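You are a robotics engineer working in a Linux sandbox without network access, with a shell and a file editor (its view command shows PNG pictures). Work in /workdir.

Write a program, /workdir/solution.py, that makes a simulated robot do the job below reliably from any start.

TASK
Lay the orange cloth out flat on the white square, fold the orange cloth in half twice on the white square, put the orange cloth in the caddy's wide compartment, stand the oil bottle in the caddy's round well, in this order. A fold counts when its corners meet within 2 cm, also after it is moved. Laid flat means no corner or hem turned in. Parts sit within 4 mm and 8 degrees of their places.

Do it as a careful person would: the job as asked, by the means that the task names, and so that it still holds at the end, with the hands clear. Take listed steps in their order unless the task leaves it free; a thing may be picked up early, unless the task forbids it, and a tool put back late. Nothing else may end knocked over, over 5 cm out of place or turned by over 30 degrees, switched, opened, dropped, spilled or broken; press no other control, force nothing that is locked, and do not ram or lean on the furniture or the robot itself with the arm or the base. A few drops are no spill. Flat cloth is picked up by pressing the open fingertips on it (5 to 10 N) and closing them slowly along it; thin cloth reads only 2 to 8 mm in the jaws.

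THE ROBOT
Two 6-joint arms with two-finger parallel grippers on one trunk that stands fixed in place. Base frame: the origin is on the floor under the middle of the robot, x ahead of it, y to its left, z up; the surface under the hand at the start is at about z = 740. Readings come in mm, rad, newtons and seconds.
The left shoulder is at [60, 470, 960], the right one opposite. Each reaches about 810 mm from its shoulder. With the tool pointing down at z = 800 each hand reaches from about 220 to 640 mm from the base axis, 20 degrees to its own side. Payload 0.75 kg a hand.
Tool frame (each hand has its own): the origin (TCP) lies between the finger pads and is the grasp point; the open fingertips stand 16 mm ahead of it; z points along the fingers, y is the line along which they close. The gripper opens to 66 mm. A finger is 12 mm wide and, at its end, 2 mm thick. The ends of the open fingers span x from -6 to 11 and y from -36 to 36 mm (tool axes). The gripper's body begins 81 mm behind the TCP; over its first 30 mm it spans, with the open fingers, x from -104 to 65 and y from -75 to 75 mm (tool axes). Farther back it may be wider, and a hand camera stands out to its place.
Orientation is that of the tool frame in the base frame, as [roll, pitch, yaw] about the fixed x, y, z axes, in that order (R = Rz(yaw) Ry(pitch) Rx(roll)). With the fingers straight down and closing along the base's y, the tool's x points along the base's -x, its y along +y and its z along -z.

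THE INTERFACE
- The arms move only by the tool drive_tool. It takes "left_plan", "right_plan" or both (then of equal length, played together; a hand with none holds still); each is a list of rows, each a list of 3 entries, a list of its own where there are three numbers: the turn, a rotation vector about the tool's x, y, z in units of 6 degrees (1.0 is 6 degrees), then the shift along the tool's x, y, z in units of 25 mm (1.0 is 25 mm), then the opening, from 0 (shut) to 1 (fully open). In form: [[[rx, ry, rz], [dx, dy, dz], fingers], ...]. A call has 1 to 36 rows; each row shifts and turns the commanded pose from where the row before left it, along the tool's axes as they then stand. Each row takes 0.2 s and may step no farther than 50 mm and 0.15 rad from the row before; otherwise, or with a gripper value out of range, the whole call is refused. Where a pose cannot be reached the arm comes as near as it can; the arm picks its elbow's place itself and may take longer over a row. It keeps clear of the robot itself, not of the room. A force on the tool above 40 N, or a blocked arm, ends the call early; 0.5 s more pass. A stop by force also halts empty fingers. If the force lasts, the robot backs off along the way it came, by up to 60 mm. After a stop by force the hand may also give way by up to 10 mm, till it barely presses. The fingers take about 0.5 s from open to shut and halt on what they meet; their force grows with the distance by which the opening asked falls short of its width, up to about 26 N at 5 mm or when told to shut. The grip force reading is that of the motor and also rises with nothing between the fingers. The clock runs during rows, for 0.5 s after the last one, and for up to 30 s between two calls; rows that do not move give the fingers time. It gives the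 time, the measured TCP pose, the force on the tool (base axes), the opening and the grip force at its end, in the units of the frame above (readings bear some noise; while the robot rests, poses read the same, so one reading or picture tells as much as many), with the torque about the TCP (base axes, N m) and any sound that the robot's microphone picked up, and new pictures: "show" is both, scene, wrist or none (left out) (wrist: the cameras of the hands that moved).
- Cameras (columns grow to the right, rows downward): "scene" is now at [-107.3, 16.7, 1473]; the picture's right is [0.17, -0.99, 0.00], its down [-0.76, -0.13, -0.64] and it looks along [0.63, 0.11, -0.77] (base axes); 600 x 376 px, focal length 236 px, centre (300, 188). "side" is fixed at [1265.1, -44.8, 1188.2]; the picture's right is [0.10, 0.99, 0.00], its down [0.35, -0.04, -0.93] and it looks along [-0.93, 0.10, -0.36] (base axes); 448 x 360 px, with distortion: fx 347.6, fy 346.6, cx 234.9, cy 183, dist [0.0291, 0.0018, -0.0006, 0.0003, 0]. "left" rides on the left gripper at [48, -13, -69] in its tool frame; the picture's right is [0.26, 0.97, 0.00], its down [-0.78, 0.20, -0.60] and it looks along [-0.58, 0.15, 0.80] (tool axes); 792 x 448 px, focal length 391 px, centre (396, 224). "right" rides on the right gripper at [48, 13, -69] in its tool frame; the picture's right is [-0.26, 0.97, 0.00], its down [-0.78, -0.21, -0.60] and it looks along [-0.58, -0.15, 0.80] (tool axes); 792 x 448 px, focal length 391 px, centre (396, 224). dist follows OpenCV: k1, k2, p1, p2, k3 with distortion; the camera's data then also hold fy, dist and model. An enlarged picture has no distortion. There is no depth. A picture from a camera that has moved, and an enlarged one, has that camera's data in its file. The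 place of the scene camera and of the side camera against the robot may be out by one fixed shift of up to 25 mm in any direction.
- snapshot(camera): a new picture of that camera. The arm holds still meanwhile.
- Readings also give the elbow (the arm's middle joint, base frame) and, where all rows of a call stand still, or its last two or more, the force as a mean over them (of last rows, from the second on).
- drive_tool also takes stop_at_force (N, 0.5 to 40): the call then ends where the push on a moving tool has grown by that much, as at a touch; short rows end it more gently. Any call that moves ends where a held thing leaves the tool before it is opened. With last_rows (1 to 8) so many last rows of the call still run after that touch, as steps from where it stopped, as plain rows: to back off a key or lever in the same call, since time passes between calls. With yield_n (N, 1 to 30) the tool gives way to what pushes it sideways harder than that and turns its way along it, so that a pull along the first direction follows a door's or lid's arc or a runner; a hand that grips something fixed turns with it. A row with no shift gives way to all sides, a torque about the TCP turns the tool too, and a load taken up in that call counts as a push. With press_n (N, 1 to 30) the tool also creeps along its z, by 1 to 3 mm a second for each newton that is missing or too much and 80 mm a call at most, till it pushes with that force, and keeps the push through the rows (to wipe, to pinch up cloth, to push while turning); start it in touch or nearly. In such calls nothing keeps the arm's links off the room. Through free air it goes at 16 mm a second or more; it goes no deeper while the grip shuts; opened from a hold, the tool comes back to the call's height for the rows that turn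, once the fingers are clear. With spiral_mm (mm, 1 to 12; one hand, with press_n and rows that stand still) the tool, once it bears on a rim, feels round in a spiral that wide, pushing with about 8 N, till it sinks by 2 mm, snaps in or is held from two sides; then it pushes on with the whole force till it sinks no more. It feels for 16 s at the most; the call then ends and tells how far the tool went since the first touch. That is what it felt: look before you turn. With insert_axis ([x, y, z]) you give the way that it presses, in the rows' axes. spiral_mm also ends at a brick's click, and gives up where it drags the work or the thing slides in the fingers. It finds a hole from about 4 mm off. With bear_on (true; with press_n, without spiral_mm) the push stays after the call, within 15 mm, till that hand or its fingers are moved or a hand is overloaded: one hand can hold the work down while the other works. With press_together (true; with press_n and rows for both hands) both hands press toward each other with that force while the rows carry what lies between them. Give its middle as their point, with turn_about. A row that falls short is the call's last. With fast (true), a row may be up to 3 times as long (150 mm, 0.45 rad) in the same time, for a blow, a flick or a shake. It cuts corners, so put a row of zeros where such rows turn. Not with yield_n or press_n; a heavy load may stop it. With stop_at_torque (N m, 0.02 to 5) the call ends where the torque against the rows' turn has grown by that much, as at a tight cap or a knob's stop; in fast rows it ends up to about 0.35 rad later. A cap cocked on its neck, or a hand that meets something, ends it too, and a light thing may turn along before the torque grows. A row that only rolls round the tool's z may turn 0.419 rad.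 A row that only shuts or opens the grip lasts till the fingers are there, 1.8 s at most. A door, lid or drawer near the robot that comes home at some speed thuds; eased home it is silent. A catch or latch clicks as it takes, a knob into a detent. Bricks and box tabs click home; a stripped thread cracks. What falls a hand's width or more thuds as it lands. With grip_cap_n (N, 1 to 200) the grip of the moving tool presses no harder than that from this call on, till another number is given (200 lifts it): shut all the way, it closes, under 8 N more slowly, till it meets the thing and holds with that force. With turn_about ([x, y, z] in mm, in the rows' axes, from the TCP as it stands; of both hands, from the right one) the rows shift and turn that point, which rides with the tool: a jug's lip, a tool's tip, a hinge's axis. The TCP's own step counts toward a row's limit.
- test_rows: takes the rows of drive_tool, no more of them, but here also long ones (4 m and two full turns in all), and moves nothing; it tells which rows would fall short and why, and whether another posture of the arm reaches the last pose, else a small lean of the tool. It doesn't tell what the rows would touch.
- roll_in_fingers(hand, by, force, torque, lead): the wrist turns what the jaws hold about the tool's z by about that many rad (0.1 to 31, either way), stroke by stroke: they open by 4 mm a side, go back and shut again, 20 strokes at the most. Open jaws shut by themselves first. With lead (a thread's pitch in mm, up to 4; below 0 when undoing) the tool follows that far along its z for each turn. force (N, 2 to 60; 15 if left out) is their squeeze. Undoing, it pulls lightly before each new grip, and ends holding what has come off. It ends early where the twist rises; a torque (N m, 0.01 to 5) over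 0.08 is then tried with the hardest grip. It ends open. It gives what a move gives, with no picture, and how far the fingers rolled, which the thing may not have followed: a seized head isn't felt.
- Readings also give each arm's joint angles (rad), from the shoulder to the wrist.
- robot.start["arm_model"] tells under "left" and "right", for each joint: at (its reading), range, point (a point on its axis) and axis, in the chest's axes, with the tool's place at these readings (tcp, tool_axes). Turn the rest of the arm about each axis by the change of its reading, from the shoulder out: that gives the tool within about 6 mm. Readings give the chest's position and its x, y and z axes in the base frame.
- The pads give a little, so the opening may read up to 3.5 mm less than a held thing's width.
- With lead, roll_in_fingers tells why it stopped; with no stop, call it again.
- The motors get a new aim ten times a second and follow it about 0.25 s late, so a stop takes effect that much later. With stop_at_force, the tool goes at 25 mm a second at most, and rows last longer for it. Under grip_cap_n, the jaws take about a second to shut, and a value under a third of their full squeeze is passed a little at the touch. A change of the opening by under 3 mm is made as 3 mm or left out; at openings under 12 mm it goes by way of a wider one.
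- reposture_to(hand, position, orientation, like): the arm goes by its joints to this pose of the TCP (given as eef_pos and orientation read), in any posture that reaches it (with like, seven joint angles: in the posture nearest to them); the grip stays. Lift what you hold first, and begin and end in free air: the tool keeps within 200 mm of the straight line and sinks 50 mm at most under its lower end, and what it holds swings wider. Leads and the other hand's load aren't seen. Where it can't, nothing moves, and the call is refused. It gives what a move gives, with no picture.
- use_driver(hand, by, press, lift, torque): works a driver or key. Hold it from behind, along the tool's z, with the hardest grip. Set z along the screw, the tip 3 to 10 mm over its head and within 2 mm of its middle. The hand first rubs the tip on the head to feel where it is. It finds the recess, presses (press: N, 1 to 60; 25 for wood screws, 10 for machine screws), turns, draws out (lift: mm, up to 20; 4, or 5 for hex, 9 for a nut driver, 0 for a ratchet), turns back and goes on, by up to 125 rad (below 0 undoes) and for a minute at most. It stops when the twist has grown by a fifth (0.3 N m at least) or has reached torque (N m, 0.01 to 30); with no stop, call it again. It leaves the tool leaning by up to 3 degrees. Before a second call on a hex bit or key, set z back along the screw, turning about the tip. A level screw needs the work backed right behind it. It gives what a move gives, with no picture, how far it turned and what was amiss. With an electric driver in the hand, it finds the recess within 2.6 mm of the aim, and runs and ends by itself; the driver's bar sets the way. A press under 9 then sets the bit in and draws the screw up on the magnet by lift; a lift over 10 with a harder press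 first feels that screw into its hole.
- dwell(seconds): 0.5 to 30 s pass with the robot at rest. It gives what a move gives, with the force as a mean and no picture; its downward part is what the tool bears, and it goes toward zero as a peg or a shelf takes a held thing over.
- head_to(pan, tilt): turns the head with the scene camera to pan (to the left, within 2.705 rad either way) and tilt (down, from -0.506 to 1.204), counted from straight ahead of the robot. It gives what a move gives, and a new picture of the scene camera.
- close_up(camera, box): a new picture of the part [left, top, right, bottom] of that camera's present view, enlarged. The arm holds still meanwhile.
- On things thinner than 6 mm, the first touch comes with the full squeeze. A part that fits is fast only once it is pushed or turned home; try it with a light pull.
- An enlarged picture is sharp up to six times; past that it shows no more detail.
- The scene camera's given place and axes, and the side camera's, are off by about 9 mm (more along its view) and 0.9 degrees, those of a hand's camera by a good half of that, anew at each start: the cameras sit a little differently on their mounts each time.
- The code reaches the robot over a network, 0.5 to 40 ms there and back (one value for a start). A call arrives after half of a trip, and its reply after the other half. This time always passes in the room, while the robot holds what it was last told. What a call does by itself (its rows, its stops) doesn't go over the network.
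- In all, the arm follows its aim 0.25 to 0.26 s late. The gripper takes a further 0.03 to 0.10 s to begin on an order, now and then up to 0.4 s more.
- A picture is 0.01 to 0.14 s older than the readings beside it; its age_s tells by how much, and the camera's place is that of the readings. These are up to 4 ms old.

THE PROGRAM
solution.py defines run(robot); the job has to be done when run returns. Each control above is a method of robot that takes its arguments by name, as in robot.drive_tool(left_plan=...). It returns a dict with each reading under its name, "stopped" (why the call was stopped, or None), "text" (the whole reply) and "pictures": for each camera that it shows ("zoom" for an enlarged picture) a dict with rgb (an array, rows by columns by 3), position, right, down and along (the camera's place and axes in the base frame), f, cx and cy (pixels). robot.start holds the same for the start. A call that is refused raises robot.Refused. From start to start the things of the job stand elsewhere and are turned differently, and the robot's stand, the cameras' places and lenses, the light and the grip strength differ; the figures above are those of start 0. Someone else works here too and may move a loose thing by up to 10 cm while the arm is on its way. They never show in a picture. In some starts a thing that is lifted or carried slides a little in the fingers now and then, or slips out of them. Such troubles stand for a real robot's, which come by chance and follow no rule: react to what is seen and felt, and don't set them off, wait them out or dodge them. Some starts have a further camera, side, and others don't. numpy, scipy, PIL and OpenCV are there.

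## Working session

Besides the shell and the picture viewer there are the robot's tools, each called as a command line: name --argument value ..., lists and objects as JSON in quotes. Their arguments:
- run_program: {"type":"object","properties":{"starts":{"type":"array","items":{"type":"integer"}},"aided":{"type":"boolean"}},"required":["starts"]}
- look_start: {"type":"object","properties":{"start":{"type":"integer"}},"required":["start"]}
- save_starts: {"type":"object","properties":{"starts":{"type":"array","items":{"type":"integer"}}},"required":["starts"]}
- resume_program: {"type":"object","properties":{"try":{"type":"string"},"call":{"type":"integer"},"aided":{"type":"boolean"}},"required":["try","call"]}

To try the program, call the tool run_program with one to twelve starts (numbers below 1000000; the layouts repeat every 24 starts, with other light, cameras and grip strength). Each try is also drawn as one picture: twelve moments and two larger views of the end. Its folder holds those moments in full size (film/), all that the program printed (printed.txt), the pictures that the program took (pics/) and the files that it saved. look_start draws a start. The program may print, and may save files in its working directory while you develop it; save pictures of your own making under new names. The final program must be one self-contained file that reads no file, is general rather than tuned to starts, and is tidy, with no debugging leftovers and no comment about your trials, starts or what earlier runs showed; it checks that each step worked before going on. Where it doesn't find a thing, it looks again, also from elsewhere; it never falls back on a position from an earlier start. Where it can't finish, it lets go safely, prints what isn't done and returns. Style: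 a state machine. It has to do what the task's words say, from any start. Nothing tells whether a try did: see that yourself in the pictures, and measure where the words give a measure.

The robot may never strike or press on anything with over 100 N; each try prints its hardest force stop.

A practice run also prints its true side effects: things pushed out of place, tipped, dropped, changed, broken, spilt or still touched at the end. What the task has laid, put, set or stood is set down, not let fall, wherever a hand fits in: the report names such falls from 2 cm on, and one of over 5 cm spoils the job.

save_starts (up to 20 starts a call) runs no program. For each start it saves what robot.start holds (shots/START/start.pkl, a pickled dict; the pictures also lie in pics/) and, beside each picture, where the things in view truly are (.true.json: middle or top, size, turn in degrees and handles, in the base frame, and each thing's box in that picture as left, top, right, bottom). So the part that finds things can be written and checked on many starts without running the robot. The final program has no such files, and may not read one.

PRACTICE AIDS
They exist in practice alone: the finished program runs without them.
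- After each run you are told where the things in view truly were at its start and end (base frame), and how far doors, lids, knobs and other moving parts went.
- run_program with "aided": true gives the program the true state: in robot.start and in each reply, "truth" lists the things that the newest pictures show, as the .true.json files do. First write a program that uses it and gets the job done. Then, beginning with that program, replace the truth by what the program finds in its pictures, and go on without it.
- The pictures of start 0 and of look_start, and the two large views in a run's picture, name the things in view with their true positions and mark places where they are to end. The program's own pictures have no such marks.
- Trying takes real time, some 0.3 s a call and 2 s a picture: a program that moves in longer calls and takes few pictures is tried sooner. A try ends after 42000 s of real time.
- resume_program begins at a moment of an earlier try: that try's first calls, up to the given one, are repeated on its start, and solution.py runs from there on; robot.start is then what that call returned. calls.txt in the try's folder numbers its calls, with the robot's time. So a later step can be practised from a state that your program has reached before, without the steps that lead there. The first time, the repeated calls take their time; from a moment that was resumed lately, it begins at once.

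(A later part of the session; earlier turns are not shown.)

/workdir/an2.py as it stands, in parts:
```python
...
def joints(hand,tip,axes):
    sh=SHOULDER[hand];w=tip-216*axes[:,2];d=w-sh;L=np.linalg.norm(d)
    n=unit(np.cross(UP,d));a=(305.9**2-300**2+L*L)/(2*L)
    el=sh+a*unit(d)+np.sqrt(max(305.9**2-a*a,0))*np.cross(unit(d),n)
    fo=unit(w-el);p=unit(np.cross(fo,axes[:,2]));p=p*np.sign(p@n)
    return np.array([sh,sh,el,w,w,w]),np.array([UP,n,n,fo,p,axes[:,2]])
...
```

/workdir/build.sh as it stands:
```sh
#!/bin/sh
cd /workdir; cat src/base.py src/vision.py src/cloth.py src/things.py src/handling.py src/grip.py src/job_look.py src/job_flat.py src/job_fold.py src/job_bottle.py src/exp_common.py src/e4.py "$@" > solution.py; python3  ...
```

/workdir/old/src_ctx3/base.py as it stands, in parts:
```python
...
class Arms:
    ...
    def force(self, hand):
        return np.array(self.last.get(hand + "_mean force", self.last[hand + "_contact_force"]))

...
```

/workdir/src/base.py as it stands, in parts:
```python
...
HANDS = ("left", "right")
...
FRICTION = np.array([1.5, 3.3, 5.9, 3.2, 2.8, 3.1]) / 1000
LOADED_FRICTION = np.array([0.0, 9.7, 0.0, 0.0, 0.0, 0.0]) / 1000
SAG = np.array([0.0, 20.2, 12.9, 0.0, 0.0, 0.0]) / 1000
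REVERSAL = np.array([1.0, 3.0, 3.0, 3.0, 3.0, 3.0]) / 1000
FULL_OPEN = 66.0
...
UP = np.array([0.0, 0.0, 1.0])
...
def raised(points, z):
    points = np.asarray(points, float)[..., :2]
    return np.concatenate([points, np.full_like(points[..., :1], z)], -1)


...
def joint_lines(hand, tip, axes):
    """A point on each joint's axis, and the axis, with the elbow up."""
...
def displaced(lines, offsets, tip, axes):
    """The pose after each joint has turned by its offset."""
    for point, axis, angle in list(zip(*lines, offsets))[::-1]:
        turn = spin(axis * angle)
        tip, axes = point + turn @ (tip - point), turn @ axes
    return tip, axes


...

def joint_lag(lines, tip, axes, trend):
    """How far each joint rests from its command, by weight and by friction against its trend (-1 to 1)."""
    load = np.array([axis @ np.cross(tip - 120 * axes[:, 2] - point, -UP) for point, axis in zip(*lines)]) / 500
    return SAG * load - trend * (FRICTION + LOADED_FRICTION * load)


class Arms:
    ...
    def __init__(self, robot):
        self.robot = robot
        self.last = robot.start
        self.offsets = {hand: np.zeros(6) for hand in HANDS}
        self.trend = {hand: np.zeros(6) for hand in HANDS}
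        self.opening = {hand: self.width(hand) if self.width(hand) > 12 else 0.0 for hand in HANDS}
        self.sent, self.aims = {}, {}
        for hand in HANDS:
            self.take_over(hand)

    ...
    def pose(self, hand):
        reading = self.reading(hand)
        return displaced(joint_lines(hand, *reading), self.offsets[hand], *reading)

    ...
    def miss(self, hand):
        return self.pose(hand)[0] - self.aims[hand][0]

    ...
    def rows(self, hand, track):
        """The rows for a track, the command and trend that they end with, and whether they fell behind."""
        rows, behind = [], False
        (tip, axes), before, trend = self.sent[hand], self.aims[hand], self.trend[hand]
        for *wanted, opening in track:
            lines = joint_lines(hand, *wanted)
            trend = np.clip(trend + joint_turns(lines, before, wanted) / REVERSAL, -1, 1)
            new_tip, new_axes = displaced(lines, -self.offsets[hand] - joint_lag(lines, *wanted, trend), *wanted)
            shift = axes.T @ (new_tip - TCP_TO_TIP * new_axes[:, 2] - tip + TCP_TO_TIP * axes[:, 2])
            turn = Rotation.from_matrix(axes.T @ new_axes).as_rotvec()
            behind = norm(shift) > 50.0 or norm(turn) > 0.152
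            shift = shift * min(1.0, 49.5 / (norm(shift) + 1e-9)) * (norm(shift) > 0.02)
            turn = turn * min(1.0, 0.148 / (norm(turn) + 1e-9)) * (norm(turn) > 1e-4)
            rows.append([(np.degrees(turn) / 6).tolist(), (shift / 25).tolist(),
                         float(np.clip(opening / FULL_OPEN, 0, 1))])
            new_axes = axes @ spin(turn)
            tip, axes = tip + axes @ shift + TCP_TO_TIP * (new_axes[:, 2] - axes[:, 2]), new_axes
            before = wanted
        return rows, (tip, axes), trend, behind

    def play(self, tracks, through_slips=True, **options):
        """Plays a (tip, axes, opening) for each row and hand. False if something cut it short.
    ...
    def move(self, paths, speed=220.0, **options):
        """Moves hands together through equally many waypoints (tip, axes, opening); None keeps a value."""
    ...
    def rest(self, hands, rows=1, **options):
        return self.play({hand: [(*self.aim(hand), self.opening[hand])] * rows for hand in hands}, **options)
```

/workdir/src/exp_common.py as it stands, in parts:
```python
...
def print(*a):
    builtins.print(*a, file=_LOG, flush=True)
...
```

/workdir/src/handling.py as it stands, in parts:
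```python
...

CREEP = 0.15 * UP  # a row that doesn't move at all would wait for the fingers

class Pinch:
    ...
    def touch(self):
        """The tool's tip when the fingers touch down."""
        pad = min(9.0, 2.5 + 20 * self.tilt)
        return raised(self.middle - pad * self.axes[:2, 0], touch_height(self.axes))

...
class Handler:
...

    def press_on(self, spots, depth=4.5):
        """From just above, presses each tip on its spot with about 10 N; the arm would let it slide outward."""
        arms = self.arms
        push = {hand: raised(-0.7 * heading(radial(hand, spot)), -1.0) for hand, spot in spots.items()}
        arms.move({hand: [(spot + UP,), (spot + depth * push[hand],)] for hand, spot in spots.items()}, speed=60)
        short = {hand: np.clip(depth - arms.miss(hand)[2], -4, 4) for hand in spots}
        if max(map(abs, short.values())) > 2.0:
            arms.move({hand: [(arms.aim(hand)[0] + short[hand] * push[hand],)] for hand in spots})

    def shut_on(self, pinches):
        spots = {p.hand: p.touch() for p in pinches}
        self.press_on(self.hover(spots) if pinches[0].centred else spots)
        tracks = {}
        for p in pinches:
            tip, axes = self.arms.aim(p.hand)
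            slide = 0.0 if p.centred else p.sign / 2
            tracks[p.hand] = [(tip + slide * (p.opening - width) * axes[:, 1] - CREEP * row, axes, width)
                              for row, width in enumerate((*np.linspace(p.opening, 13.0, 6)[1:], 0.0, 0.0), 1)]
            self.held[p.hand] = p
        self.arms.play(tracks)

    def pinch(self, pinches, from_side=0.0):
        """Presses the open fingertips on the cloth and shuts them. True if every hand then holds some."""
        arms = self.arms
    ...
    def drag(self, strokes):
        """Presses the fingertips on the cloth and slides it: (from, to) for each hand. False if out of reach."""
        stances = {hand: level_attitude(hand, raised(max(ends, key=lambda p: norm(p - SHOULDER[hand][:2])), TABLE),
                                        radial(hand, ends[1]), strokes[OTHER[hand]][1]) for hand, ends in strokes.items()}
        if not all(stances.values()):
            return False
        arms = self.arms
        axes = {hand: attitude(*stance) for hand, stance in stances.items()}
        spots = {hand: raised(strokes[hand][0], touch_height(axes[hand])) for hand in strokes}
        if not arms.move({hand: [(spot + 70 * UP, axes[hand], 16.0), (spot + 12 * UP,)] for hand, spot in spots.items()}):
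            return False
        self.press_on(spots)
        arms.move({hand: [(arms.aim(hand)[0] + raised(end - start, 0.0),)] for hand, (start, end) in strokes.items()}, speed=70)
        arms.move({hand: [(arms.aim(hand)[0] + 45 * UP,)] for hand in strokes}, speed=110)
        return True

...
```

```bash
cd /workdir; ls runs/013_start0 runs/012_start0 2>/dev/null | head -30; cat src/r8.py; cat src/job_bottle.py; cat src/things.py
```

```text
runs/012_start0:
b_cap.pkl
b_end.pkl
b_hover.pkl
b_in.pkl
b_scene.pkl
b_well.pkl
calls.txt
film.png
joints.pkl
log.txt
printed.txt
solution.py

runs/013_start0:
calls.txt
film.png
joints.pkl
log.txt
printed.txt
solution.py
JL = []
def logplay(A):
    play = A.play
    def p(tracks, **o):
        r = play(tracks, **o)
        JL.append(dict(t=A.last['time_s'], ok=r, moved=list(tracks), tag=getattr(A, 'tag', ''), tracks={h: [(a, b) for a, b, c in t] for h, t in tracks.items()}, **{h: dict(sent=A.sent[h], read=A.reading(h), F=np.array(A.last[h + '_contact_force']), T=np.array(A.last[h + '_wrist_torque']), q=A.last[h + '_joint angles']) for h in HANDS}))
        return r
    A.play = p
def run(robot):
    J = Dev(Spy(robot)); logplay(J.arms); A = J.arms
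    for h in HANDS:
        A.last = robot.reposture_to(hand=h, position=robot.start[h + '_eef_pos'], orientation=robot.start[h + '_orientation'], like=robot.start[h + '_joint angles'])
        print(A.last['text'].split('\n')[:2], A.last['time_s']); J.note('sync')
    g = np.random.default_rng(1); A.tag = 'id'
    for k in range(9):
        P = {}
        for h in HANDS:
            r = [330, 420, 500, 570, 630, 690, 600, 450, 670][k]; tip = raised(SHOULDER[h][:2] + r * heading(-SIDE[h] * g.uniform(.2, .5)), g.uniform(880, 900) if k < 6 else 1020)
            P[h] = (tip, attitude(radial(h, tip) + g.uniform(-.6, .6), .1))
        A.move({h: [P[h]] for h in HANDS})
        for j in range(4):
            A.move({h: [(P[h][0] + 22 * unit(g.normal(size=3)), spin(.05 * g.normal(size=3)) @ P[h][1])] for h in HANDS}, speed=[200, 60][j % 2])
        A.rest(HANDS, 3)
    pickle.dump(JL, open('joints.pkl', 'wb'))

    # ------------------------------------------------------------ states that stand the bottle in the well

    def look_down(self, place, back, z, tilt):
        """The left hand's picture from just above a place."""
        yaw = radial("left", place)
        spot, tip = place - back * heading(yaw), self.arms.aim("left")[0]
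        height = max(z, TABLE + BOTTLE_HEIGHT + 45)
        self.arms.move({"left": [(raised(tip, max(tip[2], height)),),
                                 (raised(spot, height), attitude(yaw, tilt), FULL_OPEN), (raised(spot, z),)]})
        self.arms.rest(["left"], show="wrist")
        return self.eyes.wrist("left")

    def see_bottle(self, view):
        """The bottle's foot, wherever it stands upright; or None."""
        for floor, around, reach in ((TABLE, self.square + [40, 480], 220), (CADDY_TOP, self.well, 110)):
            place = find_bottle(view, around, reach, floor)
            if place is not None:
                return raised(place, floor)
        return None

    def take_bottle(self):
        self.step_aside()
        view = self.see_caddy()
        foot = self.see_bottle(view) if self.well is not None else None
        if not self.spend("bottle", 8):
            return None
        if foot is None:
            return self.look_elsewhere(self.take_bottle)
        yaw = radial("left", self.well)
        stance = level_attitude("left", raised(self.well + 12 * heading(yaw), 870), yaw)
        tilt = max(0.18, stance[1] if stance else 0.6)
        well = find_well(self.look_down(self.well, 38, CADDY_TOP + 78, tilt), self.well, 25)
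        if well is None:
            return self.take_bottle
        place = find_bottle(self.look_down(foot[:2], 12, foot[2] + BOTTLE_HEIGHT + 34, tilt), foot[:2], 40, foot[2], False)
        if place is None:
            return self.take_bottle
        outward = raised(heading(radial("left", place)), 0.0)
        grip = raised(place, foot[2] + 60) + 2 * outward
        self.arms.move({"left": [(grip + 45 * UP - 8 * outward,), (grip,), (None, None, 46.0), (None, None, 0.0), (None,)]},
                       speed=120)
        tip, axes = self.arms.pose("left")
        self.grip = BottleGrip(axes.T @ (raised(place, foot[2]) - tip) * [1, 0, 1], tilt, well - self.well)
        return self.carry_bottle if self.holds_bottle() else self.leave_bottle

    def holds_bottle(self):
        return abs(self.arms.width("left") - BOTTLE + 2) < 4

    def move_bottle(self, feet, speed):
        """Takes the held bottle's foot through (place, lean) pairs. True if it is still in the jaws."""
        path = [self.grip.pose(foot, lean) for foot, lean in feet]
        return self.arms.move({"left": path}, speed=speed, through_slips=False) and self.holds_bottle()

    def carry_bottle(self):
        """Low round the caddy to the side of the well, then up and over it."""
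        foot = self.grip.foot(*self.arms.pose("left"))
        local = turned(foot[:2] - self.well, -self.caddy_yaw)
        low = max(foot[2], TABLE) + 14
        side = self.well + turned([-10.0, np.sign(local[1]) * (COMPARTMENT[1] / 2 + 55)], self.caddy_yaw)
        if abs(local[1]) < COMPARTMENT[1] / 2 + 25:
            side = foot[:2]
        if not self.move_bottle([(raised(foot, low), 0.0), (raised(side, low), 0.0)], 55):
            return self.leave_bottle
        before = self.well
        self.see_caddy()
        if self.well is None or norm(self.well - before) < 2.5:
            self.well = before
        over = raised(self.well + self.grip.well_error, CADDY_TOP + 18)
        if not self.move_bottle([(raised(side, over[2]), 0.0), (over, 0.0)], 55):
            return self.leave_bottle
        return self.insert_bottle

    def insert_bottle(self):
        """The leaning bottle dips its edge into the well, which centres it; then it is righted and lowered."""
        rim = raised(self.well + self.grip.well_error, CADDY_TOP)
        outward = raised(heading(radial("left", rim)), 0.0)

        def dipped(lean, depth, beyond):
            return rim + beyond * outward + (BOTTLE / 2 * np.sin(lean) - depth) * UP, lean

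        if not self.move_bottle([dipped(0.3, -6.0, 3.0)], 60):
            return self.leave_bottle
        rim = rim - np.clip(self.arms.miss("left"), -3, 3)
        self.move_bottle([dipped(0.3, 5.0, 2.0), dipped(0.3, 7.0, -1.0)], 20)
        self.move_bottle([dipped(lean, depth, -2.0) for lean, depth in ((0.24, 7.5), (0.18, 8.0), (0.12, 9.0), (0.06, 10.0))]
                         + [dipped(0.0, 11.0, 0.0)], 20)
        if self.arms.miss("left")[2] < 6:
            self.move_bottle([dipped(0.0, CADDY_TOP - CADDY_FLOOR + 1.0, 0.0)], 35)
        if self.holds_bottle() and self.grip.foot(*self.arms.pose("left"))[2] > CADDY_TOP - 12 and self.spend("insertion", 4):
            self.move_bottle([dipped(0.0, -14.0, 0.0)], 60)
            self.grip.well_error = self.grip.well_error + turned([2.5, 0.0], 2.4 * self.spent["insertion"])
            return self.insert_bottle
        return self.leave_bottle

    def leave_bottle(self):
        """Sets down what is still held where it is, opens the hand and lifts it clear."""
        arms = self.arms
        if arms.width("left") > 15 and self.grip.foot(*arms.pose("left"))[2] > CADDY_FLOOR + 4:
            arms.move({"left": [(raised(arms.aim("left")[0], TABLE + 56),)]}, speed=25, stop_at_force=12)
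        tip, axes = arms.pose("left")
        arms.move({"left": [(tip, axes), (None, None, 48.0), (None, None, FULL_OPEN), (None,)]})
        arms.move({"left": [(tip - 45 * axes[:, 2],), (raised(tip - 45 * axes[:, 2], tip[2] + 110),)]}, speed=120)
        return self.check_bottle

    def check_bottle(self):
        """The cap has to stand over the well, at the height of a bottle on the well's floor."""
        self.step_aside()
        view = self.eyes.scene(raised(rectangle(self.well + [50, 0], (330, 300)), CADDY_TOP))
        self.done[3] = find_bottle(view, self.well, 12, CADDY_FLOOR, False) is not None
        return None if self.done[3] else self.take_bottle


# ---------------------------------------------------------------- the caddy and the bottle

def arc(radius, z, middle, width, count=16):
    angles = middle + np.linspace(-width / 2, width / 2, count, endpoint=width < 6)
    return raised(radius * heading(angles).T, z)


def edge_contrast(view, image, edge, places, gap):
    """For each place, how much higher the image is inside each point of edge(gap) than outside it."""
    inner, outer = (sample(image, view.project(raised(places, 0.0)[..., None, :] + edge(d))) for d in (-gap, gap))
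    return inner - outer


def best_place(score, around, reach):
    """The place within reach where score(places, gap) peaks, searched ever finer, and its score."""
    peak = 0.0
    for step, gap in ((2.5, 3.0), (0.7, 1.6), (0.2, 0.9)):
        marks = np.arange(-reach, reach + step / 2, step)
        places = around + np.stack(np.meshgrid(marks, marks), -1).reshape(-1, 2)
        scores = score(places, gap)
        around, reach, peak = places[np.argmax(scores)], 2 * step, max(peak, scores.max())
    return around, peak


def find_well(view, around, reach):
    """The middle of the well's rim: a round hole, darker than the wood all round it."""
    rgb = cv2.GaussianBlur(view.rgb, (0, 0), 0.8)
    dark = -np.log(rgb[..., 1] + 10)

    def score(places, gap):
        contrast = edge_contrast(view, dark, lambda d: arc(WELL / 2 + d, CADDY_TOP, 0.0, 2 * np.pi, 24), places, gap)
        return np.clip(contrast, -0.5, 0.5).mean(1) if gap > 2 else np.clip(contrast, -0.5, 0.9).mean(1)

    place, peak = best_place(score, around, reach)
    return place if peak > 0.33 else None


def caddy_yaw(view, well):
    """The heading from the compartment to the well, from the compartment's rim."""
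    light = np.log(cv2.GaussianBlur(view.rgb[..., 1], (0, 0), 0.8) + 10)
    along = np.linspace(-0.45, 0.45, 30)

    def contrast(yaw):
        total = 0.0
        for middle, outward in (((COMPARTMENT[0] / 2, 0), (1, 0)), ((0, COMPARTMENT[1] / 2), (0, 1)),
                                ((0, -COMPARTMENT[1] / 2), (0, -1))):
            edge = np.add(middle, along[:, None] * turned(outward, np.pi / 2) * COMPARTMENT) - [WELL_TO_COMPARTMENT, 0]
            inner, outer = (sample(light, view.project(raised(well + turned(edge + d * np.array(outward), yaw), CADDY_TOP)))
                            for d in (-2.5, 2.5))
            total += np.clip(outer - inner, -0.3, 0.3).mean()
        return total

    yaws = np.arange(-0.8, 0.8, 0.01)
    return float(yaws[np.argmax(ndimage.uniform_filter1d([contrast(yaw) for yaw in yaws], 3))])


def find_bottle(view, around, reach, foot=TABLE, with_body=True):
    """Where the bottle stands, from the outlines of its grey cap and its brown body."""
    rgb = cv2.GaussianBlur(view.rgb, (0, 0), 0.8)
    colour = rgb[..., 0] - rgb[..., 2]
    grey = np.interp(colour / max(np.percentile(colour, 75), 10.0), [0.15, 0.6], [1.0, 0.0])
    brown = np.interp(warmth(rgb), [0.35, 0.6], [0.0, 1.0])
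    away = bearing(around - view.position[:2])

    def cap(d):
        return np.vstack([arc(CAP / 2 + d, foot + BOTTLE_HEIGHT, away, np.pi),
                          arc(CAP / 2 + d, foot + BOTTLE_HEIGHT - CAP_HEIGHT, away + np.pi, np.pi)])

    def body(d):
        return np.vstack([arc(BOTTLE / 2 + d, foot + height, away, np.pi, 2) for height in (4, 10, 16, 22, 28, 80)])

    def score(places, gap):
        fit = edge_contrast(view, grey, cap, places, gap).mean(1)
        return np.sqrt(np.maximum(fit, 0) * np.maximum(edge_contrast(view, brown, body, places, gap).mean(1), 0)) if with_body else fit

    place, peak = best_place(score, around, reach)
    return place if peak > 0.45 else None
```

```bash
cd /workdir; cat src/vision.py; cat lib.py; cat sur/mock.py | head -120
```

```text
# ---------------------------------------------------------------- pictures

class View:
    """A picture with the place and axes of its camera."""

    def __init__(self, picture):
        self.rgb = np.asarray(picture["rgb"], np.float32)
        self.position = np.array(picture["position"], float)
        u, _, vt = np.linalg.svd(np.column_stack([picture[k] for k in ("right", "down", "along")]))
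        self.axes = u @ vt
        self.f = float(picture["f"])
        self.centre = np.array([picture["cx"], picture["cy"]], float) - 0.5
        self.size = np.array(self.rgb.shape[1::-1])

    def placed(self, position, axes):
        other = copy.copy(self)
        other.position, other.axes = position, axes
        return other

    def project(self, points):
        local = (np.asarray(points, float) - self.position) @ self.axes
        return self.centre + self.f * local[..., :2] / np.maximum(local[..., 2:], 1.0)

    def rays(self, pixels):
        flat = (np.asarray(pixels, float) - self.centre) / self.f
        return np.concatenate([flat, np.ones_like(flat[..., :1])], -1) @ self.axes.T

    def on_plane(self, pixels, z):
        rays = self.rays(pixels)
        return self.position[:2] + rays[..., :2] * (z - self.position[2]) / np.minimum(rays[..., 2:], -1e-3)

    def inside(self, pixels, margin=0):
        return np.all((pixels >= margin) & (pixels <= self.size - 1 - margin), -1)

    def clear_of_stand(self, pixels):
        return self.on_plane(pixels, STAND_TOP)[..., 0] > STAND_FRONT

    def region(self, corners):
        """The pixels that a flat convex outline covers."""
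        corners = np.asarray(corners, float)
        rim = np.concatenate([np.linspace(a, b, 20) for a, b in zip(corners, np.roll(corners, -1, 0))])
        rim = rim[(rim - self.position) @ self.axes[:, 2] > 20]
        mask = np.zeros(self.rgb.shape[:2], np.uint8)
        if len(rim) > 2:
            cv2.fillConvexPoly(mask, cv2.convexHull(np.round(self.project(rim)).astype(np.int32)), 1)
        return mask > 0


def sample(image, pixels):
    pixels = np.asarray(pixels, float)
    return ndimage.map_coordinates(image, [pixels[..., 1], pixels[..., 0]], order=1, mode="nearest")


def warmth(rgb):
    return (rgb[..., 0] - rgb[..., 2]) / (rgb[..., 0] + rgb[..., 2] + 6.0)


def square_rim(view, middle, slack=90.0, z=TABLE):
    """Pixels on the border between the white square and the wood."""
    rgb = cv2.GaussianBlur(view.rgb, (0, 0), 1.0)
    warm, blue = warmth(rgb), rgb[..., 2]
    core = view.region(raised(rectangle(middle, SQUARE - 120), z))
    if core.sum() < 200:
        return np.zeros((0, 2))
    level = np.percentile(blue[core], 85)
    white = np.median(warm[core & (blue > 0.8 * level)])
    around = view.region(raised(rectangle(middle, SQUARE + 250), z)) & (warm > white + 0.05) & (blue > 0.3 * level)
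    if around.sum() < 200:
        return np.zeros((0, 2))
    wood = np.median(warm[around])
    pale = (warm < (white + wood) / 2) & (blue > 0.45 * level)
    labels, count = ndimage.label(cv2.morphologyEx(pale.astype(np.uint8), cv2.MORPH_OPEN, np.ones((5, 5))))
    mask = labels == 1 + np.argmax(np.bincount(labels[core], minlength=count + 2)[1:])
    outlines, _ = cv2.findContours(mask.astype(np.uint8), cv2.RETR_EXTERNAL, cv2.CHAIN_APPROX_NONE)
    if not outlines:
        return np.zeros((0, 2))
    pixels = max(outlines, key=len)[::4, 0].astype(float)
    near_rim = np.abs(np.abs(view.on_plane(pixels, z) - middle[:2]).max(1) - SQUARE / 2) < slack
    pixels = pixels[view.inside(pixels, 8) & near_rim & view.clear_of_stand(pixels)]
    soft = cv2.GaussianBlur(mask.astype(np.float32), (0, 0), 3.0)
    outward = -np.stack([sample(np.gradient(soft, axis=a), pixels) for a in (1, 0)], -1)
    outward /= np.linalg.norm(outward, axis=1, keepdims=True) + 1e-9
    steps = np.linspace(-4, 4, 33)
    profile = sample(blue, pixels[:, None] + steps[:, None] * outward[:, None])
    share = (profile - profile[:, -1:]) / np.maximum(profile[:, :1] - profile[:, -1:], 1.0)
    edge = pixels + outward * (np.clip(share, 0, 1).mean(1, keepdims=True) - 0.5) * 8.25
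    beyond = sample(warm, pixels + 6 * outward)
    good = (np.abs(beyond - wood) < 0.6 * (wood - white)) & (profile[:, -1] > 0.3 * profile[:, 0])
    return edge[good & (profile[:, -1] < 0.92 * profile[:, 0])]


def rim_misfit(view, pixels, middle, yaw, z=TABLE):
    """How many pixels each rim point lies off the nearest side of the square."""
    local = turned(view.on_plane(pixels, z) - middle[:2], -yaw)
    side = np.argmax(np.stack([-local[:, 1], local[:, 0], local[:, 1], -local[:, 0]]), 0)
    corners = raised(rectangle(middle, SQUARE, yaw), z) - view.position
    normals = np.cross(corners, np.roll(corners, -1, 0))
    normals /= np.linalg.norm((normals @ view.axes)[:, :2], axis=1, keepdims=True)
    return view.f * np.sum(view.rays(pixels) * normals[side], 1)


def rough_square(view):
    """The middle of the square from its far and side edges (the robot may hide the near one), or None."""
    step = 5.0
    grid = np.stack(np.meshgrid(np.arange(150, 950, step), np.arange(-500, 500, step), indexing="ij"), -1)
    pixels = view.project(raised(grid, TABLE))
    blue = np.log(sample(view.rgb[..., 2], pixels) + 10)
    half, contrasts = SQUARE / 2 / step, []
    for size, outward in (((4, 56), (1, 0)), ((56, 4), (0, 1)), ((56, 4), (0, -1))):
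        band = ndimage.uniform_filter(blue, size, mode="nearest")
        inner, outer = (ndimage.shift(band, -np.multiply(outward, half + d), order=0, mode="nearest") for d in (-3, 3))
        contrasts.append(np.minimum(inner - outer, 0.8))
    score = np.min(contrasts, 0) + 0.2 * np.mean(contrasts, 0)
    best = np.unravel_index(np.argmax(score), score.shape)
    return grid[best] if np.min(contrasts, 0)[best] > 0.06 else None


def finger_corners(views):
    """The pixels of the open fingertips' top corners, from what stays dark in all of a hand's pictures."""
    grey = np.max([view.rgb.mean(2) for view in views], 0)
    rows, columns = np.indices(grey.shape)
    corners = []
    for expected in views[0].project(FINGER_CORNERS):
        window = np.hypot(columns - expected[0], rows - expected[1]) < 85
        dark = window & (grey < 0.45 * np.percentile(grey[window], 80))
        labels, count = ndimage.label(cv2.morphologyEx(dark.astype(np.uint8), cv2.MORPH_OPEN, np.ones((3, 3))))
        if not count:
            return None
        pixels = np.argwhere(labels == 1 + np.argmax(np.bincount(labels.ravel())[1:]))[:, ::-1]
        height = pixels @ unit((0.5 * np.sign(views[0].centre[0] - expected[0]), -1))
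        corners.append(pixels[height > height.max() - 1.5].mean(0))
        if norm(corners[-1] - expected) > 75:
            return None
    return np.array(corners)


def robust_fit(misfit, spread, start=None, scales=(20.0, 3.0, 0.7)):
    """Least squares that shrugs off stray points; spread is how far each unknown is expected to stray."""
    x = np.zeros(len(spread)) if start is None else start
    for scale in scales:
        def residuals(x):
            off = misfit(x)
            return np.concatenate([np.sign(off) * scale * np.sqrt(np.log1p((off / scale) ** 2)), x / spread])
        x = optimize.least_squares(residuals, x, x_scale=spread, method="lm", max_nfev=25 * len(x), ftol=1e-4).x
    return x


class Eyes:
    """Takes pictures and gives them the true places of their cameras."""

    CAMERA_SPREAD = np.array([12.0, 12.0, 16.0, 0.015, 0.015, 0.015])
    ARM_SPREAD = np.array([0.02, 0.008, 0.008, 0.06, 0.03, 0.05, 5.0, 5.0, 5.0, 0.01, 0.01, 0.01])

    def __init__(self, robot, arms):
        self.robot, self.arms = robot, arms
        self.whole = None
        self.mount = {hand: np.zeros(6) for hand in HANDS}

    def turn_head(self, pan, tilt):
        self.arms.last = self.robot.head_to(pan=pan, tilt=tilt)
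        self.whole = View(self.arms.last["pictures"]["scene"])

    def scene(self, points):
        """A close-up of the scene camera that takes in these points."""
        pixels = self.whole.project(points)
        low = np.clip(np.floor(pixels.min(0)), 0, self.whole.size - 20)
        high = np.clip(np.ceil(pixels.max(0)), low + 20, self.whole.size)
        reply = self.robot.close_up(camera="scene", box=[int(v) for v in (*low, *high)])
        return View(reply["pictures"]["zoom"]).placed(self.whole.position, self.whole.axes)

    def raw_wrist(self, hand):
        """The hand's picture of the last call, with the camera's place in the tool frame and the read pose."""
        view = View(self.arms.last["pictures"][hand])
        tip, axes = self.arms.reading(hand)
        local = view.placed(axes.T @ (view.position - tip), axes.T @ view.axes)
        return local, (tip, axes), joint_lines(hand, tip, axes)

    @staticmethod
    def mounted(local, mount):
        return local.placed(local.position + mount[:3], spin(mount[3:]) @ local.axes)

    def true_wrist(self, shot, errors):
        local, pose, lines = shot
        local = self.mounted(local, errors[6:])
        tip, axes = displaced(lines, errors[:6], *pose)
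        return local.placed(tip + axes @ local.position, axes @ local.axes)

    def wrist(self, hand):
        return self.true_wrist(self.raw_wrist(hand), np.concatenate([self.arms.offsets[hand], self.mount[hand]]))

    def calibrate(self, middle, scene, shots):
        """Fits the square's place, the joints' offsets and the cameras' mounts to the square's rim.

        Gives the square's middle, or None if the pictures don't agree.
        """
        fingers = {hand: finger_corners([shot[0] for shot in shots[hand]]) for hand in HANDS}
        spread = np.concatenate([[100.0, 100.0, 0.1], self.CAMERA_SPREAD, self.ARM_SPREAD, self.ARM_SPREAD])

        def unpack(x):
            errors = dict(zip(HANDS, (x[9:21], x[21:33])))
            views = [scene.placed(scene.position + x[3:6], spin(x[6:9]) @ scene.axes)]
            views += [self.true_wrist(shot, errors[hand]) for hand in HANDS for shot in shots[hand]]
            return middle + x[:2], x[2], errors, views

        def misfit(x):
            centre, yaw, errors, views = unpack(x)
            parts = [rim_misfit(view, rim, centre, yaw) * (2.0 if view is views[0] else 0.4)
                     for view, rim in zip(views, rims)]
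            for hand in HANDS:
                if fingers[hand] is not None:
                    seen = self.mounted(shots[hand][0][0], errors[hand][6:]).project(FINGER_CORNERS)
                    parts.append(np.repeat((seen - fingers[hand]).ravel() * 0.15, 16))
            return np.concatenate(parts)

        x = np.zeros(len(spread))
        for slack, scales in ((90.0, (20.0, 3.0)), (25.0, (3.0, 0.7))):
            centre, _, _, views = unpack(x)
            rims = [square_rim(view, centre, slack) for view in views]
            x = robust_fit(misfit, spread, x, scales)
        centre, yaw, errors, views = unpack(x)
        fits = [len(rim) > 40 and np.median(np.abs(rim_misfit(view, rim, centre, yaw))) < 2.0
                for view, rim in zip(views, rims)]
        good = [sum(fits[1:1 + len(shots["left"])]), sum(fits[1 + len(shots["left"]):])]
        if not fits[0] or min(good) < 3:
            return None
        self.whole = self.whole.placed(views[0].position, views[0].axes)
        for hand in HANDS:
            self.arms.offsets[hand], self.mount[hand] = errors[hand][:6], errors[hand][6:]
        return centre
import pickle,glob,sys
exec(open('/workdir/src/base.py').read()+open('/workdir/src/vision.py').read()+open('/workdir/src/cloth.py').read()+open('/workdir/src/things.py').read())
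np.set_printoptions(precision=1,suppress=True,linewidth=200)
def load(f):
    d=pickle.load(open(f,'rb')); return View(d),d
def rect(v,c,size,z,k=2.0):
    g=np.stack(np.meshgrid(np.arange(size[0]/2,-size[0]/2,-1/k),np.arange(size[1]/2,-size[1]/2,-1/k),indexing='ij'),-1)+c
    p=v.project(raised(g,z)).astype(np.float32)
    return cv2.remap(v.rgb,p[...,0],p[...,1],cv2.INTER_LINEAR).astype(np.uint8)[...,::-1].copy()
def sheet(ims,c,out='/workdir/pics/m.png'):
    h=max(i.shape[0] for i in ims); w=max(i.shape[1] for i in ims)
    W=np.zeros((h*((len(ims)+c-1)//c),w*c,3),np.uint8)
    for k,i in enumerate(ims): W[k//c*h:k//c*h+i.shape[0],k%c*w:k%c*w+i.shape[1]]=i
    cv2.imwrite(out,W)
def tru(d,name):
    return next((t for t in d['truth'] or [] if name in t['name']),None)
# local mock of the robot interface (my own stand-in physics), for smoke tests only
import sys, os; sys.path.insert(0,'/workdir/sur')
from rec import *
Z=np.array([0,0,740.])
class Refused(Exception): pass
class Mock:
    Refused=Refused
    def __init__(m,seed,S=None,flat=False):
        rng=m.rng=np.random.default_rng(seed); m.S=np.array(S or [(450,60),(500,10),(500,110),(400,10),(600,10),(500,-90),(550,60)][seed%7],float)
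        s=m.s=Sim(tc=.01,n=14,young=3e3,visc=1.5,mu=.8,mut=.8)
        if not flat: heap(s,rng)
        to=m.S if flat else np.array([m.S[0]-40,m.S[1]-370]); s.d.qpos.reshape(-1,3)[:,:2]+=(to-s.P[:,:2].mean(0))/1000; mujoco.mj_forward(s.m,s.d)
        m.t=0; m.idle=0; m.cmd={h:(np.array([300+rng.uniform(0,30),SIDE[h]*200,1050.]),attitude()) for h in HANDS}; m.w={h:66. for h in HANDS}; m.held={h:False for h in HANDS}; m.open={h:[] for h in HANDS}
        m.pan,m.tilt=0,.85; m.start=m.reply({'scene':m.scene()}); m.calls=0
    def scene(m,box=(0,0,600,376)):
        t=m.tilt; l,tp,r,b=box; k=min(600/(r-l),376/(b-tp)); W,H=int((r-l)*k),int((b-tp)*k)
        return m.render(np.array([-107,0,1473.]),np.array([0,-1,0.]),np.array([-np.sin(t),0,-np.cos(t)]),np.array([np.cos(t),0,-np.sin(t)]),236*k,(300-l)*k,(188-tp)*k,W,H)
    def wrist(m,h):
        p,R=m.cmd[h]; g=SIDE[h]; B=np.array([[.26*g,.97,0],[-.78,.2*g,-.6],[-.58,.15*g,.8]]); u,_,v=np.linalg.svd(B); B=u@v@R.T
        return m.render(p+R@[48,-13*g,-69],*B,391,396,224,792,448)
    def render(m,pos,right,down,along,f,cx,cy,W,H):
        B=np.array([right,down,along]); im=np.full((H,W,3),120,np.uint8)
        def poly(P,c,n=1):
            P=np.concatenate([np.linspace(a,b,n,endpoint=False) for a,b in zip(P,np.roll(P,-1,0))]) if n>1 else P
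            Q=(P-pos)@B.T; Q=Q[Q[:,2]>15]
            if len(Q)>2: cv2.fillConvexPoly(im,cv2.convexHull(((Q[:,:2]/Q[:,2:]*f+[cx-.5,cy-.5])*8).astype(np.int32)),c,cv2.LINE_AA,3)
        poly(raised(rectangle(m.S+[30,60],(760,1300)),740),(160,135,110),30); poly(raised(rectangle(m.S,380),740),(195,195,195),30)
        P=m.s.P+Z; T=P[m.s.tri]; n=np.cross(T[:,1]-T[:,0],T[:,2]-T[:,0]); n=np.abs(n[:,2])/np.linalg.norm(n,axis=1)
        for k in np.argsort(-np.linalg.norm(T.mean(1)-pos,axis=1)): poly(T[k],(np.array([175,115,50])*(.75+.25*n[k])).tolist())
        poly(raised(rectangle(np.array([50,0.]),(244,1200)),833),(60,60,70),30)
        return dict(rgb=im,position=pos,right=right,down=down,along=along,f=f,cx=cx,cy=cy)
    def reply(m,pics=None,text=''):
        r=dict(time_s=m.t,stopped=None,text=text,pictures=pics or {})
        for h in HANDS:
            p,R=m.cmd[h]; p=p+max(0,740.5+9*norm(R[:2,2])-(p+16*R[:,2])[2])*UP
            r.update({h+'_eef_pos':p.tolist(),h+'_orientation':Rotation.from_matrix(R).as_euler('xyz').tolist(),h+'_contact_force':[0,0,0],h+'_grip_width':max(m.w[h],2.*m.held[h]),h+'_grip_force':0,h+'_joint angles':[0]*7})
        r['truth']=[dict(name='orange cloth',own_corners=(m.s.corners()+Z).round().tolist(),lies_open=round(outline(m.s).area/9e4,2) if pics else 0,top_z=round(m.s.P[:,2].max()+740)),dict(name='white square',top=[*m.S,740])]
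        return r
    def tip(m,h): p,R=m.cmd[h]; t=p+16*R[:,2]-Z; t[2]=max(t[2],1); return t
    def step(m,T):
        m.t+=T; g={h[0]:(m.tip(h)+m.off[h],) for h in HANDS if m.held[h]}; m.idle=0 if g else m.idle+T
        if m.idle<1: m.s.go(T,**g)
    off={}
    def drive_tool(m,left_plan=None,right_plan=None,show=None,fast=False,**o):
        plans={h:p for h,p in (('left',left_plan),('right',right_plan)) if p is not None}; n={len(p) for p in plans.values()}; text=''; m.calls+=1
        assert len(n)==1 and 1<=min(n)<=36
        for k in range(min(n)):
            for h,p in plans.items():
                r,d,f=p[k]; r=np.radians(6)*np.array(r); d=25*np.array(d); assert 0<=f<=1 and norm(r)<=.15*(1+2*fast) and norm(d)<=50*(1+2*fast)
                P,R=m.cmd[h]; P,R=P+R@d,R@spin(r); tip=P+16*R[:,2]
                if extension(h,tip,R)>596: text='out of reach'; print('MOCK out of reach',h,tip.round()); break
                if abs(wrist_bend(h,tip,R))<.12: print('MOCK singular',h,tip.round())
                m.cmd[h]=(P,R); w=f*66
                if w>12: m.open[h]=(m.open[h]+[(m.tip(h),w)] if w<m.w[h] else [(m.tip(h),w)])[-5:]
                if w<8 and m.w[h]>=8:
                    c,ww=m.open[h][0] if m.open[h] else (m.tip(h),20); q=(m.s.P-raised(c,m.tip(h)[2]))@R; cost=np.maximum(np.abs(q[:,0])/13,np.abs(q[:,1])/(ww/2+5))+(q[:,2]>14)*9+(q[:,2]<-60)*9
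                    idx=np.flatnonzero(cost<max(1,min(cost.min()+.01,1.4)))
                    if len(idx):
                        m.s.grab(h[0],idx); m.held[h]=True; m.off[h]=2*UP; E=m.s.e0+'lr'.index(h[0])*m.s.n**2+idx; m.s.m.eq_data[E,3:6]*=.5
                if w>=8 and m.held[h]: m.s.drop(h[0]); m.held[h]=False
                m.w[h]=w
            if text: break
            m.step(.2)
        m.step(.5)
        return m.reply({h:m.wrist(h) for h in plans} if show=='wrist' else None,text)
    def reposture_to(m,**k): return m.reply()
    def dwell(m,seconds): m.step(seconds); return m.reply()
    def head_to(m,pan,tilt): m.tilt=tilt; return m.reply({'scene':m.scene()})
    def snapshot(m,camera): return m.reply({camera:m.scene() if camera=='scene' else m.wrist(camera)})
    def close_up(m,camera,box): return m.reply({'zoom':m.scene(box)})
if __name__=='__main__':
    import importlib.util
    seed=int(sys.argv[1]); d=f'/workdir/sur/out{seed}'; os.system(f'rm -rf {d}; mkdir -p {d}'); os.chdir(d)
    spec=importlib.util.spec_from_file_location('sol','/workdir/solution.py'); sol=importlib.util.module_from_spec(spec); spec.loader.exec_module(sol)
    m=Mock(seed,flat='flat' in sys.argv); m.flat='flat' in sys.argv
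    def find_square(J): J.park(); J.eyes.turn_head(0,.85); J.square=m.S.copy(); return J.take_tip
    sol.joint_lag=lambda *a:np.zeros(6)
    def sc(J): J.well=m.S+[101.5,330]; return J.eyes.scene(raised(rectangle(m.S+[20,420],(520,560)),780))
    sol.Job.see_caddy=sc; sol.Job.find_square=find_square; sol.run(m); print('done',seed,m.t,m.calls)
```

```bash
cd /workdir; cat > an17.py <<'E'
from lib import *
np.set_printoptions(precision=2,suppress=True)
for d in sorted(glob.glob('runs/013*')):
  JL=pickle.load(open(d+'/joints.pkl','rb'))
  for h in HANDS:
    X=[];Y=[];L=[]
    for e in JL:
        s,r=e[h]['sent'],e[h]['read']; lines=joint_lines(h,*r)
        eff=np.array([np.append(np.cross(a,r[0]-p),200*a) for p,a in zip(*lines)]).T
        ch=np.append(r[0]-s[0],200*Rotation.from_matrix(r[1]@s[1].T).as_rotvec())
        dq=np.linalg.solve(eff,ch); tcp=r[0]-16*r[1][:,2]
        tau=np.array([a@(np.cross((tcp-p)/1000,e[h]['F'])+e[h]['T']) for p,a in zip(*lines)])
        load=np.array([a@np.cross(r[0]-120*r[1][:,2]-p,-UP) for p,a in zip(*lines)])/500
        X.append(dq);Y.append(tau);L.append(load)
    X,Y,L=map(np.array,(X,Y,L)); out=[]
    for j in range(6):
        A=np.column_stack([X[:,j],L[:,j],np.ones(len(X))]); c=np.linalg.lstsq(A,Y[:,j],rcond=None)[0]
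        out.append('k%.0f g%.1f c%.1f r%.2f/%.2f'%(*c,np.std(Y[:,j]-A@c),np.std(Y[:,j])))
    print(d[-7:],h[0],' | '.join(out))
E
python3 an17.py
```

```text
_start0 l k11 g0.0 c-0.0 r0.34/0.34 | k-6 g2.3 c-1.8 r1.39/1.46 | k198 g-0.5 c-1.1 r2.10/3.28 | k7 g0.9 c-0.0 r0.10/0.11 | k-129 g6.1 c-0.2 r2.42/2.59 | k-0 g0.0 c-0.0 r0.04/0.04
_start0 r k25 g0.0 c-0.1 r0.31/0.31 | k14 g0.7 c-0.4 r1.18/1.21 | k168 g6.1 c-4.4 r2.29/2.92 | k13 g-2.4 c-0.0 r0.12/0.13 | k-85 g11.8 c-0.4 r2.09/2.21 | k-1 g0.0 c-0.0 r0.04/0.04
start10 l k33 g0.0 c-0.0 r0.35/0.36 | k-20 g0.2 c0.4 r1.33/1.37 | k226 g-10.3 c4.1 r2.64/3.60 | k8 g2.7 c-0.0 r0.09/0.11 | k9 g-4.9 c-0.5 r2.89/2.90 | k-0 g0.0 c-0.0 r0.04/0.04
start10 r k34 g0.0 c-0.0 r0.27/0.28 | k-5 g0.7 c0.1 r1.31/1.32 | k217 g6.1 c-5.2 r2.33/3.37 | k7 g2.2 c-0.0 r0.10/0.10 | k-52 g10.1 c-0.5 r2.46/2.50 | k-2 g0.0 c-0.0 r0.04/0.04
start11 l k-1 g0.0 c-0.0 r0.31/0.31 | k-3 g2.2 c-1.5 r1.17/1.24 | k143 g13.5 c-9.1 r2.66/3.19 | k13 g2.9 c-0.0 r0.12/0.14 | k-26 g6.0 c-0.2 r2.58/2.59 | k-2 g0.0 c0.0 r0.03/0.04
start11 r k31 g-0.0 c-0.0 r0.25/0.28 | k1 g1.4 c-0.8 r1.42/1.45 | k234 g21.5 c-13.9 r1.99/3.30 | k6 g0.2 c0.0 r0.10/0.11 | k-122 g26.2 c-0.8 r2.21/2.37 | k-0 g0.0 c-0.0 r0.04/0.04
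start13 l k36 g0.0 c0.0 r0.34/0.35 | k-1 g1.2 c-0.8 r1.36/1.37 | k259 g-2.5 c-0.3 r2.46/3.40 | k4 g2.7 c0.0 r0.11/0.12 | k-3 g4.2 c-0.5 r2.68/2.69 | k-3 g0.0 c-0.0 r0.04/0.04
start13 r k22 g0.0 c-0.0 r0.30/0.30 | k-14 g1.9 c-0.9 r1.02/1.08 | k196 g18.3 c-11.8 r2.35/3.06 | k11 g-1.3 c0.0 r0.09/0.10 | k-51 g15.2 c-0.4 r2.30/2.36 | k1 g0.0 c-0.0 r0.04/0.04
_start2 l k1 g0.0 c-0.0 r0.28/0.28 | k6 g0.5 c-0.5 r1.10/1.11 | k276 g-2.0 c-0.9 r1.66/2.86 | k11 g0.3 c-0.0 r0.09/0.11 | k-119 g7.4 c-0.5 r2.29/2.39 | k-1 g0.0 c-0.0 r0.03/0.04
_start2 r k31 g0.0 c0.0 r0.26/0.27 | k-8 g-0.4 c1.0 r1.21/1.22 | k169 g7.8 c-5.6 r2.59/3.21 | k13 g-1.7 c0.0 r0.11/0.12 | k-12 g-1.0 c-0.2 r2.46/2.46 | k0 g0.0 c-0.0 r0.04/0.04
start21 l k13 g0.0 c0.1 r0.39/0.39 | k1 g0.8 c-0.6 r1.41/1.42 | k135 g3.7 c-3.5 r2.97/3.42 | k7 g2.8 c0.0 r0.10/0.12 | k-28 g4.8 c-0.6 r2.73/2.74 | k-1 g0.0 c0.0 r0.04/0.04
start21 r k11 g0.0 c0.0 r0.30/0.30 | k17 g0.3 c-0.2 r1.25/1.28 | k160 g14.4 c-9.4 r2.40/2.93 | k11 g1.9 c-0.0 r0.09/0.10 | k-76 g14.4 c-0.6 r2.14/2.23 | k-1 g0.0 c-0.0 r0.04/0.04
```

```bash
cd /workdir; mkdir -p old/v3; cp src/*.py old/v3/; python3 - <<'E'
import re
s=open('src/base.py').read()
s=s.replace('''REVERSAL =''','''COMPLIANCE = np.array([0.0, 2.2, 3.0, 0.0, 12.0, 0.0]) / 1e6  # rad per N mm
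REVERSAL =''')
s=s.replace('''def joint_lag(lines, tip, axes, trend):
    """How far each joint rests from its command, by weight and by friction against its trend (-1 to 1)."""
    load = np.array([axis @ np.cross(tip - 120 * axes[:, 2] - point, -UP) for point, axis in zip(*lines)]) / 500
    return SAG * load - trend * (FRICTION + LOADED_FRICTION * load)
''','''def levers(lines, place):
    """For each joint, the lever of a downward force at this place."""
    return np.array([axis @ np.cross(place - point, -UP) for point, axis in zip(*lines)])


def joint_lag(lines, tip, axes, trend, push):
    """How far each joint rests from its command: by weight, by friction against its trend (-1 to 1) and by a push down."""
    load = levers(lines, tip - 120 * axes[:, 2]) / 500
    return SAG * load - trend * (FRICTION + LOADED_FRICTION * load) - push * COMPLIANCE * levers(lines, tip)
''')
s=s.replace('''        self.opening = {hand: self.width''','''        self.push = dict.fromkeys(HANDS, 0.0)
        self.opening = {hand: self.width''')
s=s.replace('''            new_tip, new_axes = displaced(lines, -self.offsets[hand] - joint_lag(lines, *wanted, trend), *wanted)
''','''            if self.push[hand]:
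                trend[1:3] = np.sign(levers(lines, wanted[0])[1:3])
            lag = joint_lag(lines, *wanted, trend, self.push[hand])
            new_tip, new_axes = displaced(lines, -self.offsets[hand] - lag, *wanted)
''')
open('src/base.py','w').write(s)
s=open('src/handling.py').read()
a=s.index('    def press_on'); b=s.index('    def shut_on')
s=s[:a]+'''    def press_on(self, spots, force=9.0):
        """From just above, presses each tip on its spot with about this force."""
        arms = self.arms
        arms.move({hand: [(spot + 3 * UP,)] for hand, spot in spots.items()}, speed=60)
        arms.push.update(dict.fromkeys(spots, force))
        arms.rest(spots)
        if min(arms.miss(hand)[2] for hand in spots) < 1.5:
            arms.move({hand: [(raised(spot, min(arms.pose(hand)[0][2], spot[2] + 3) - 1.5),)] for hand, spot in spots.items()})

    def ease_off(self):
        self.arms.push.update(dict.fromkeys(HANDS, 0.0))

'''+s[b:]
s=s.replace('''        self.arms.play(tracks)

    def pinch''','''        self.arms.play(tracks)
        self.ease_off()

    def pinch''')
s=s.replace('''speed=70)
''','''speed=70)
        self.ease_off()
''')
s=s.replace("- CREEP * row, axes, width)","- CREEP * (row % 2), axes, width)").replace("CREEP = 0.15 * UP","CREEP = 0.4 * UP")
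s=s.replace("pad = min(9.0, 2.5 + 20 * self.tilt)","pad = np.clip(2.5 + 20 * self.tilt, -4.0, 9.0)")
open('src/handling.py','w').write(s)
E
grep -n "press_on" -A12 src/handling.py | head -40
```

```text
81:    def press_on(self, spots, force=9.0):
82-        """From just above, presses each tip on its spot with about this force."""
83-        arms = self.arms
84-        arms.move({hand: [(spot + 3 * UP,)] for hand, spot in spots.items()}, speed=60)
85-        arms.push.update(dict.fromkeys(spots, force))
86-        arms.rest(spots)
87-        if min(arms.miss(hand)[2] for hand in spots) < 1.5:
88-            arms.move({hand: [(raised(spot, min(arms.pose(hand)[0][2], spot[2] + 3) - 1.5),)] for hand, spot in spots.items()})
89-
90-    def ease_off(self):
91-        self.arms.push.update(dict.fromkeys(HANDS, 0.0))
92-
93-    def shut_on(self, pinches):
--
95:        self.press_on(self.hover(spots) if pinches[0].centred else spots)
96-        tracks = {}
97-        for p in pinches:
98-            tip, axes = self.arms.aim(p.hand)
99-            slide = 0.0 if p.centred else p.sign / 2
100-            tracks[p.hand] = [(tip + slide * (p.opening - width) * axes[:, 1] - CREEP * (row % 2), axes, width)
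101-                              for row, width in enumerate((*np.linspace(p.opening, 13.0, 6)[1:], 0.0, 0.0), 1)]
102-            self.held[p.hand] = p
103-        self.arms.play(tracks)
104-        self.ease_off()
105-
106-    def pinch(self, pinches, from_side=0.0):
107-        """Presses the open fingertips on the cloth and shuts them. True if every hand then holds some."""
--
147:        self.press_on(spots)
148-        arms.move({hand: [(arms.aim(hand)[0] + raised(end - start, 0.0),)] for hand, (start, end) in strokes.items()}, speed=70)
149-        self.ease_off()
150-        arms.move({hand: [(arms.aim(hand)[0] + 45 * UP,)] for hand in strokes}, speed=110)
151-        return True
152-
153-    @staticmethod
154-    def trail(length, travel, slack=20.0, last=6.0):
155-        """(distance, height) of a hand that lays hanging cloth down: level at first, so that its end trails."""
156-        laid = min(25 + slack, 0.3 * length)
157-        return [(0.0, length + slack), (travel - length + laid - 10, length - laid), (travel - 25, last + 12), (travel, last)]
158-
```

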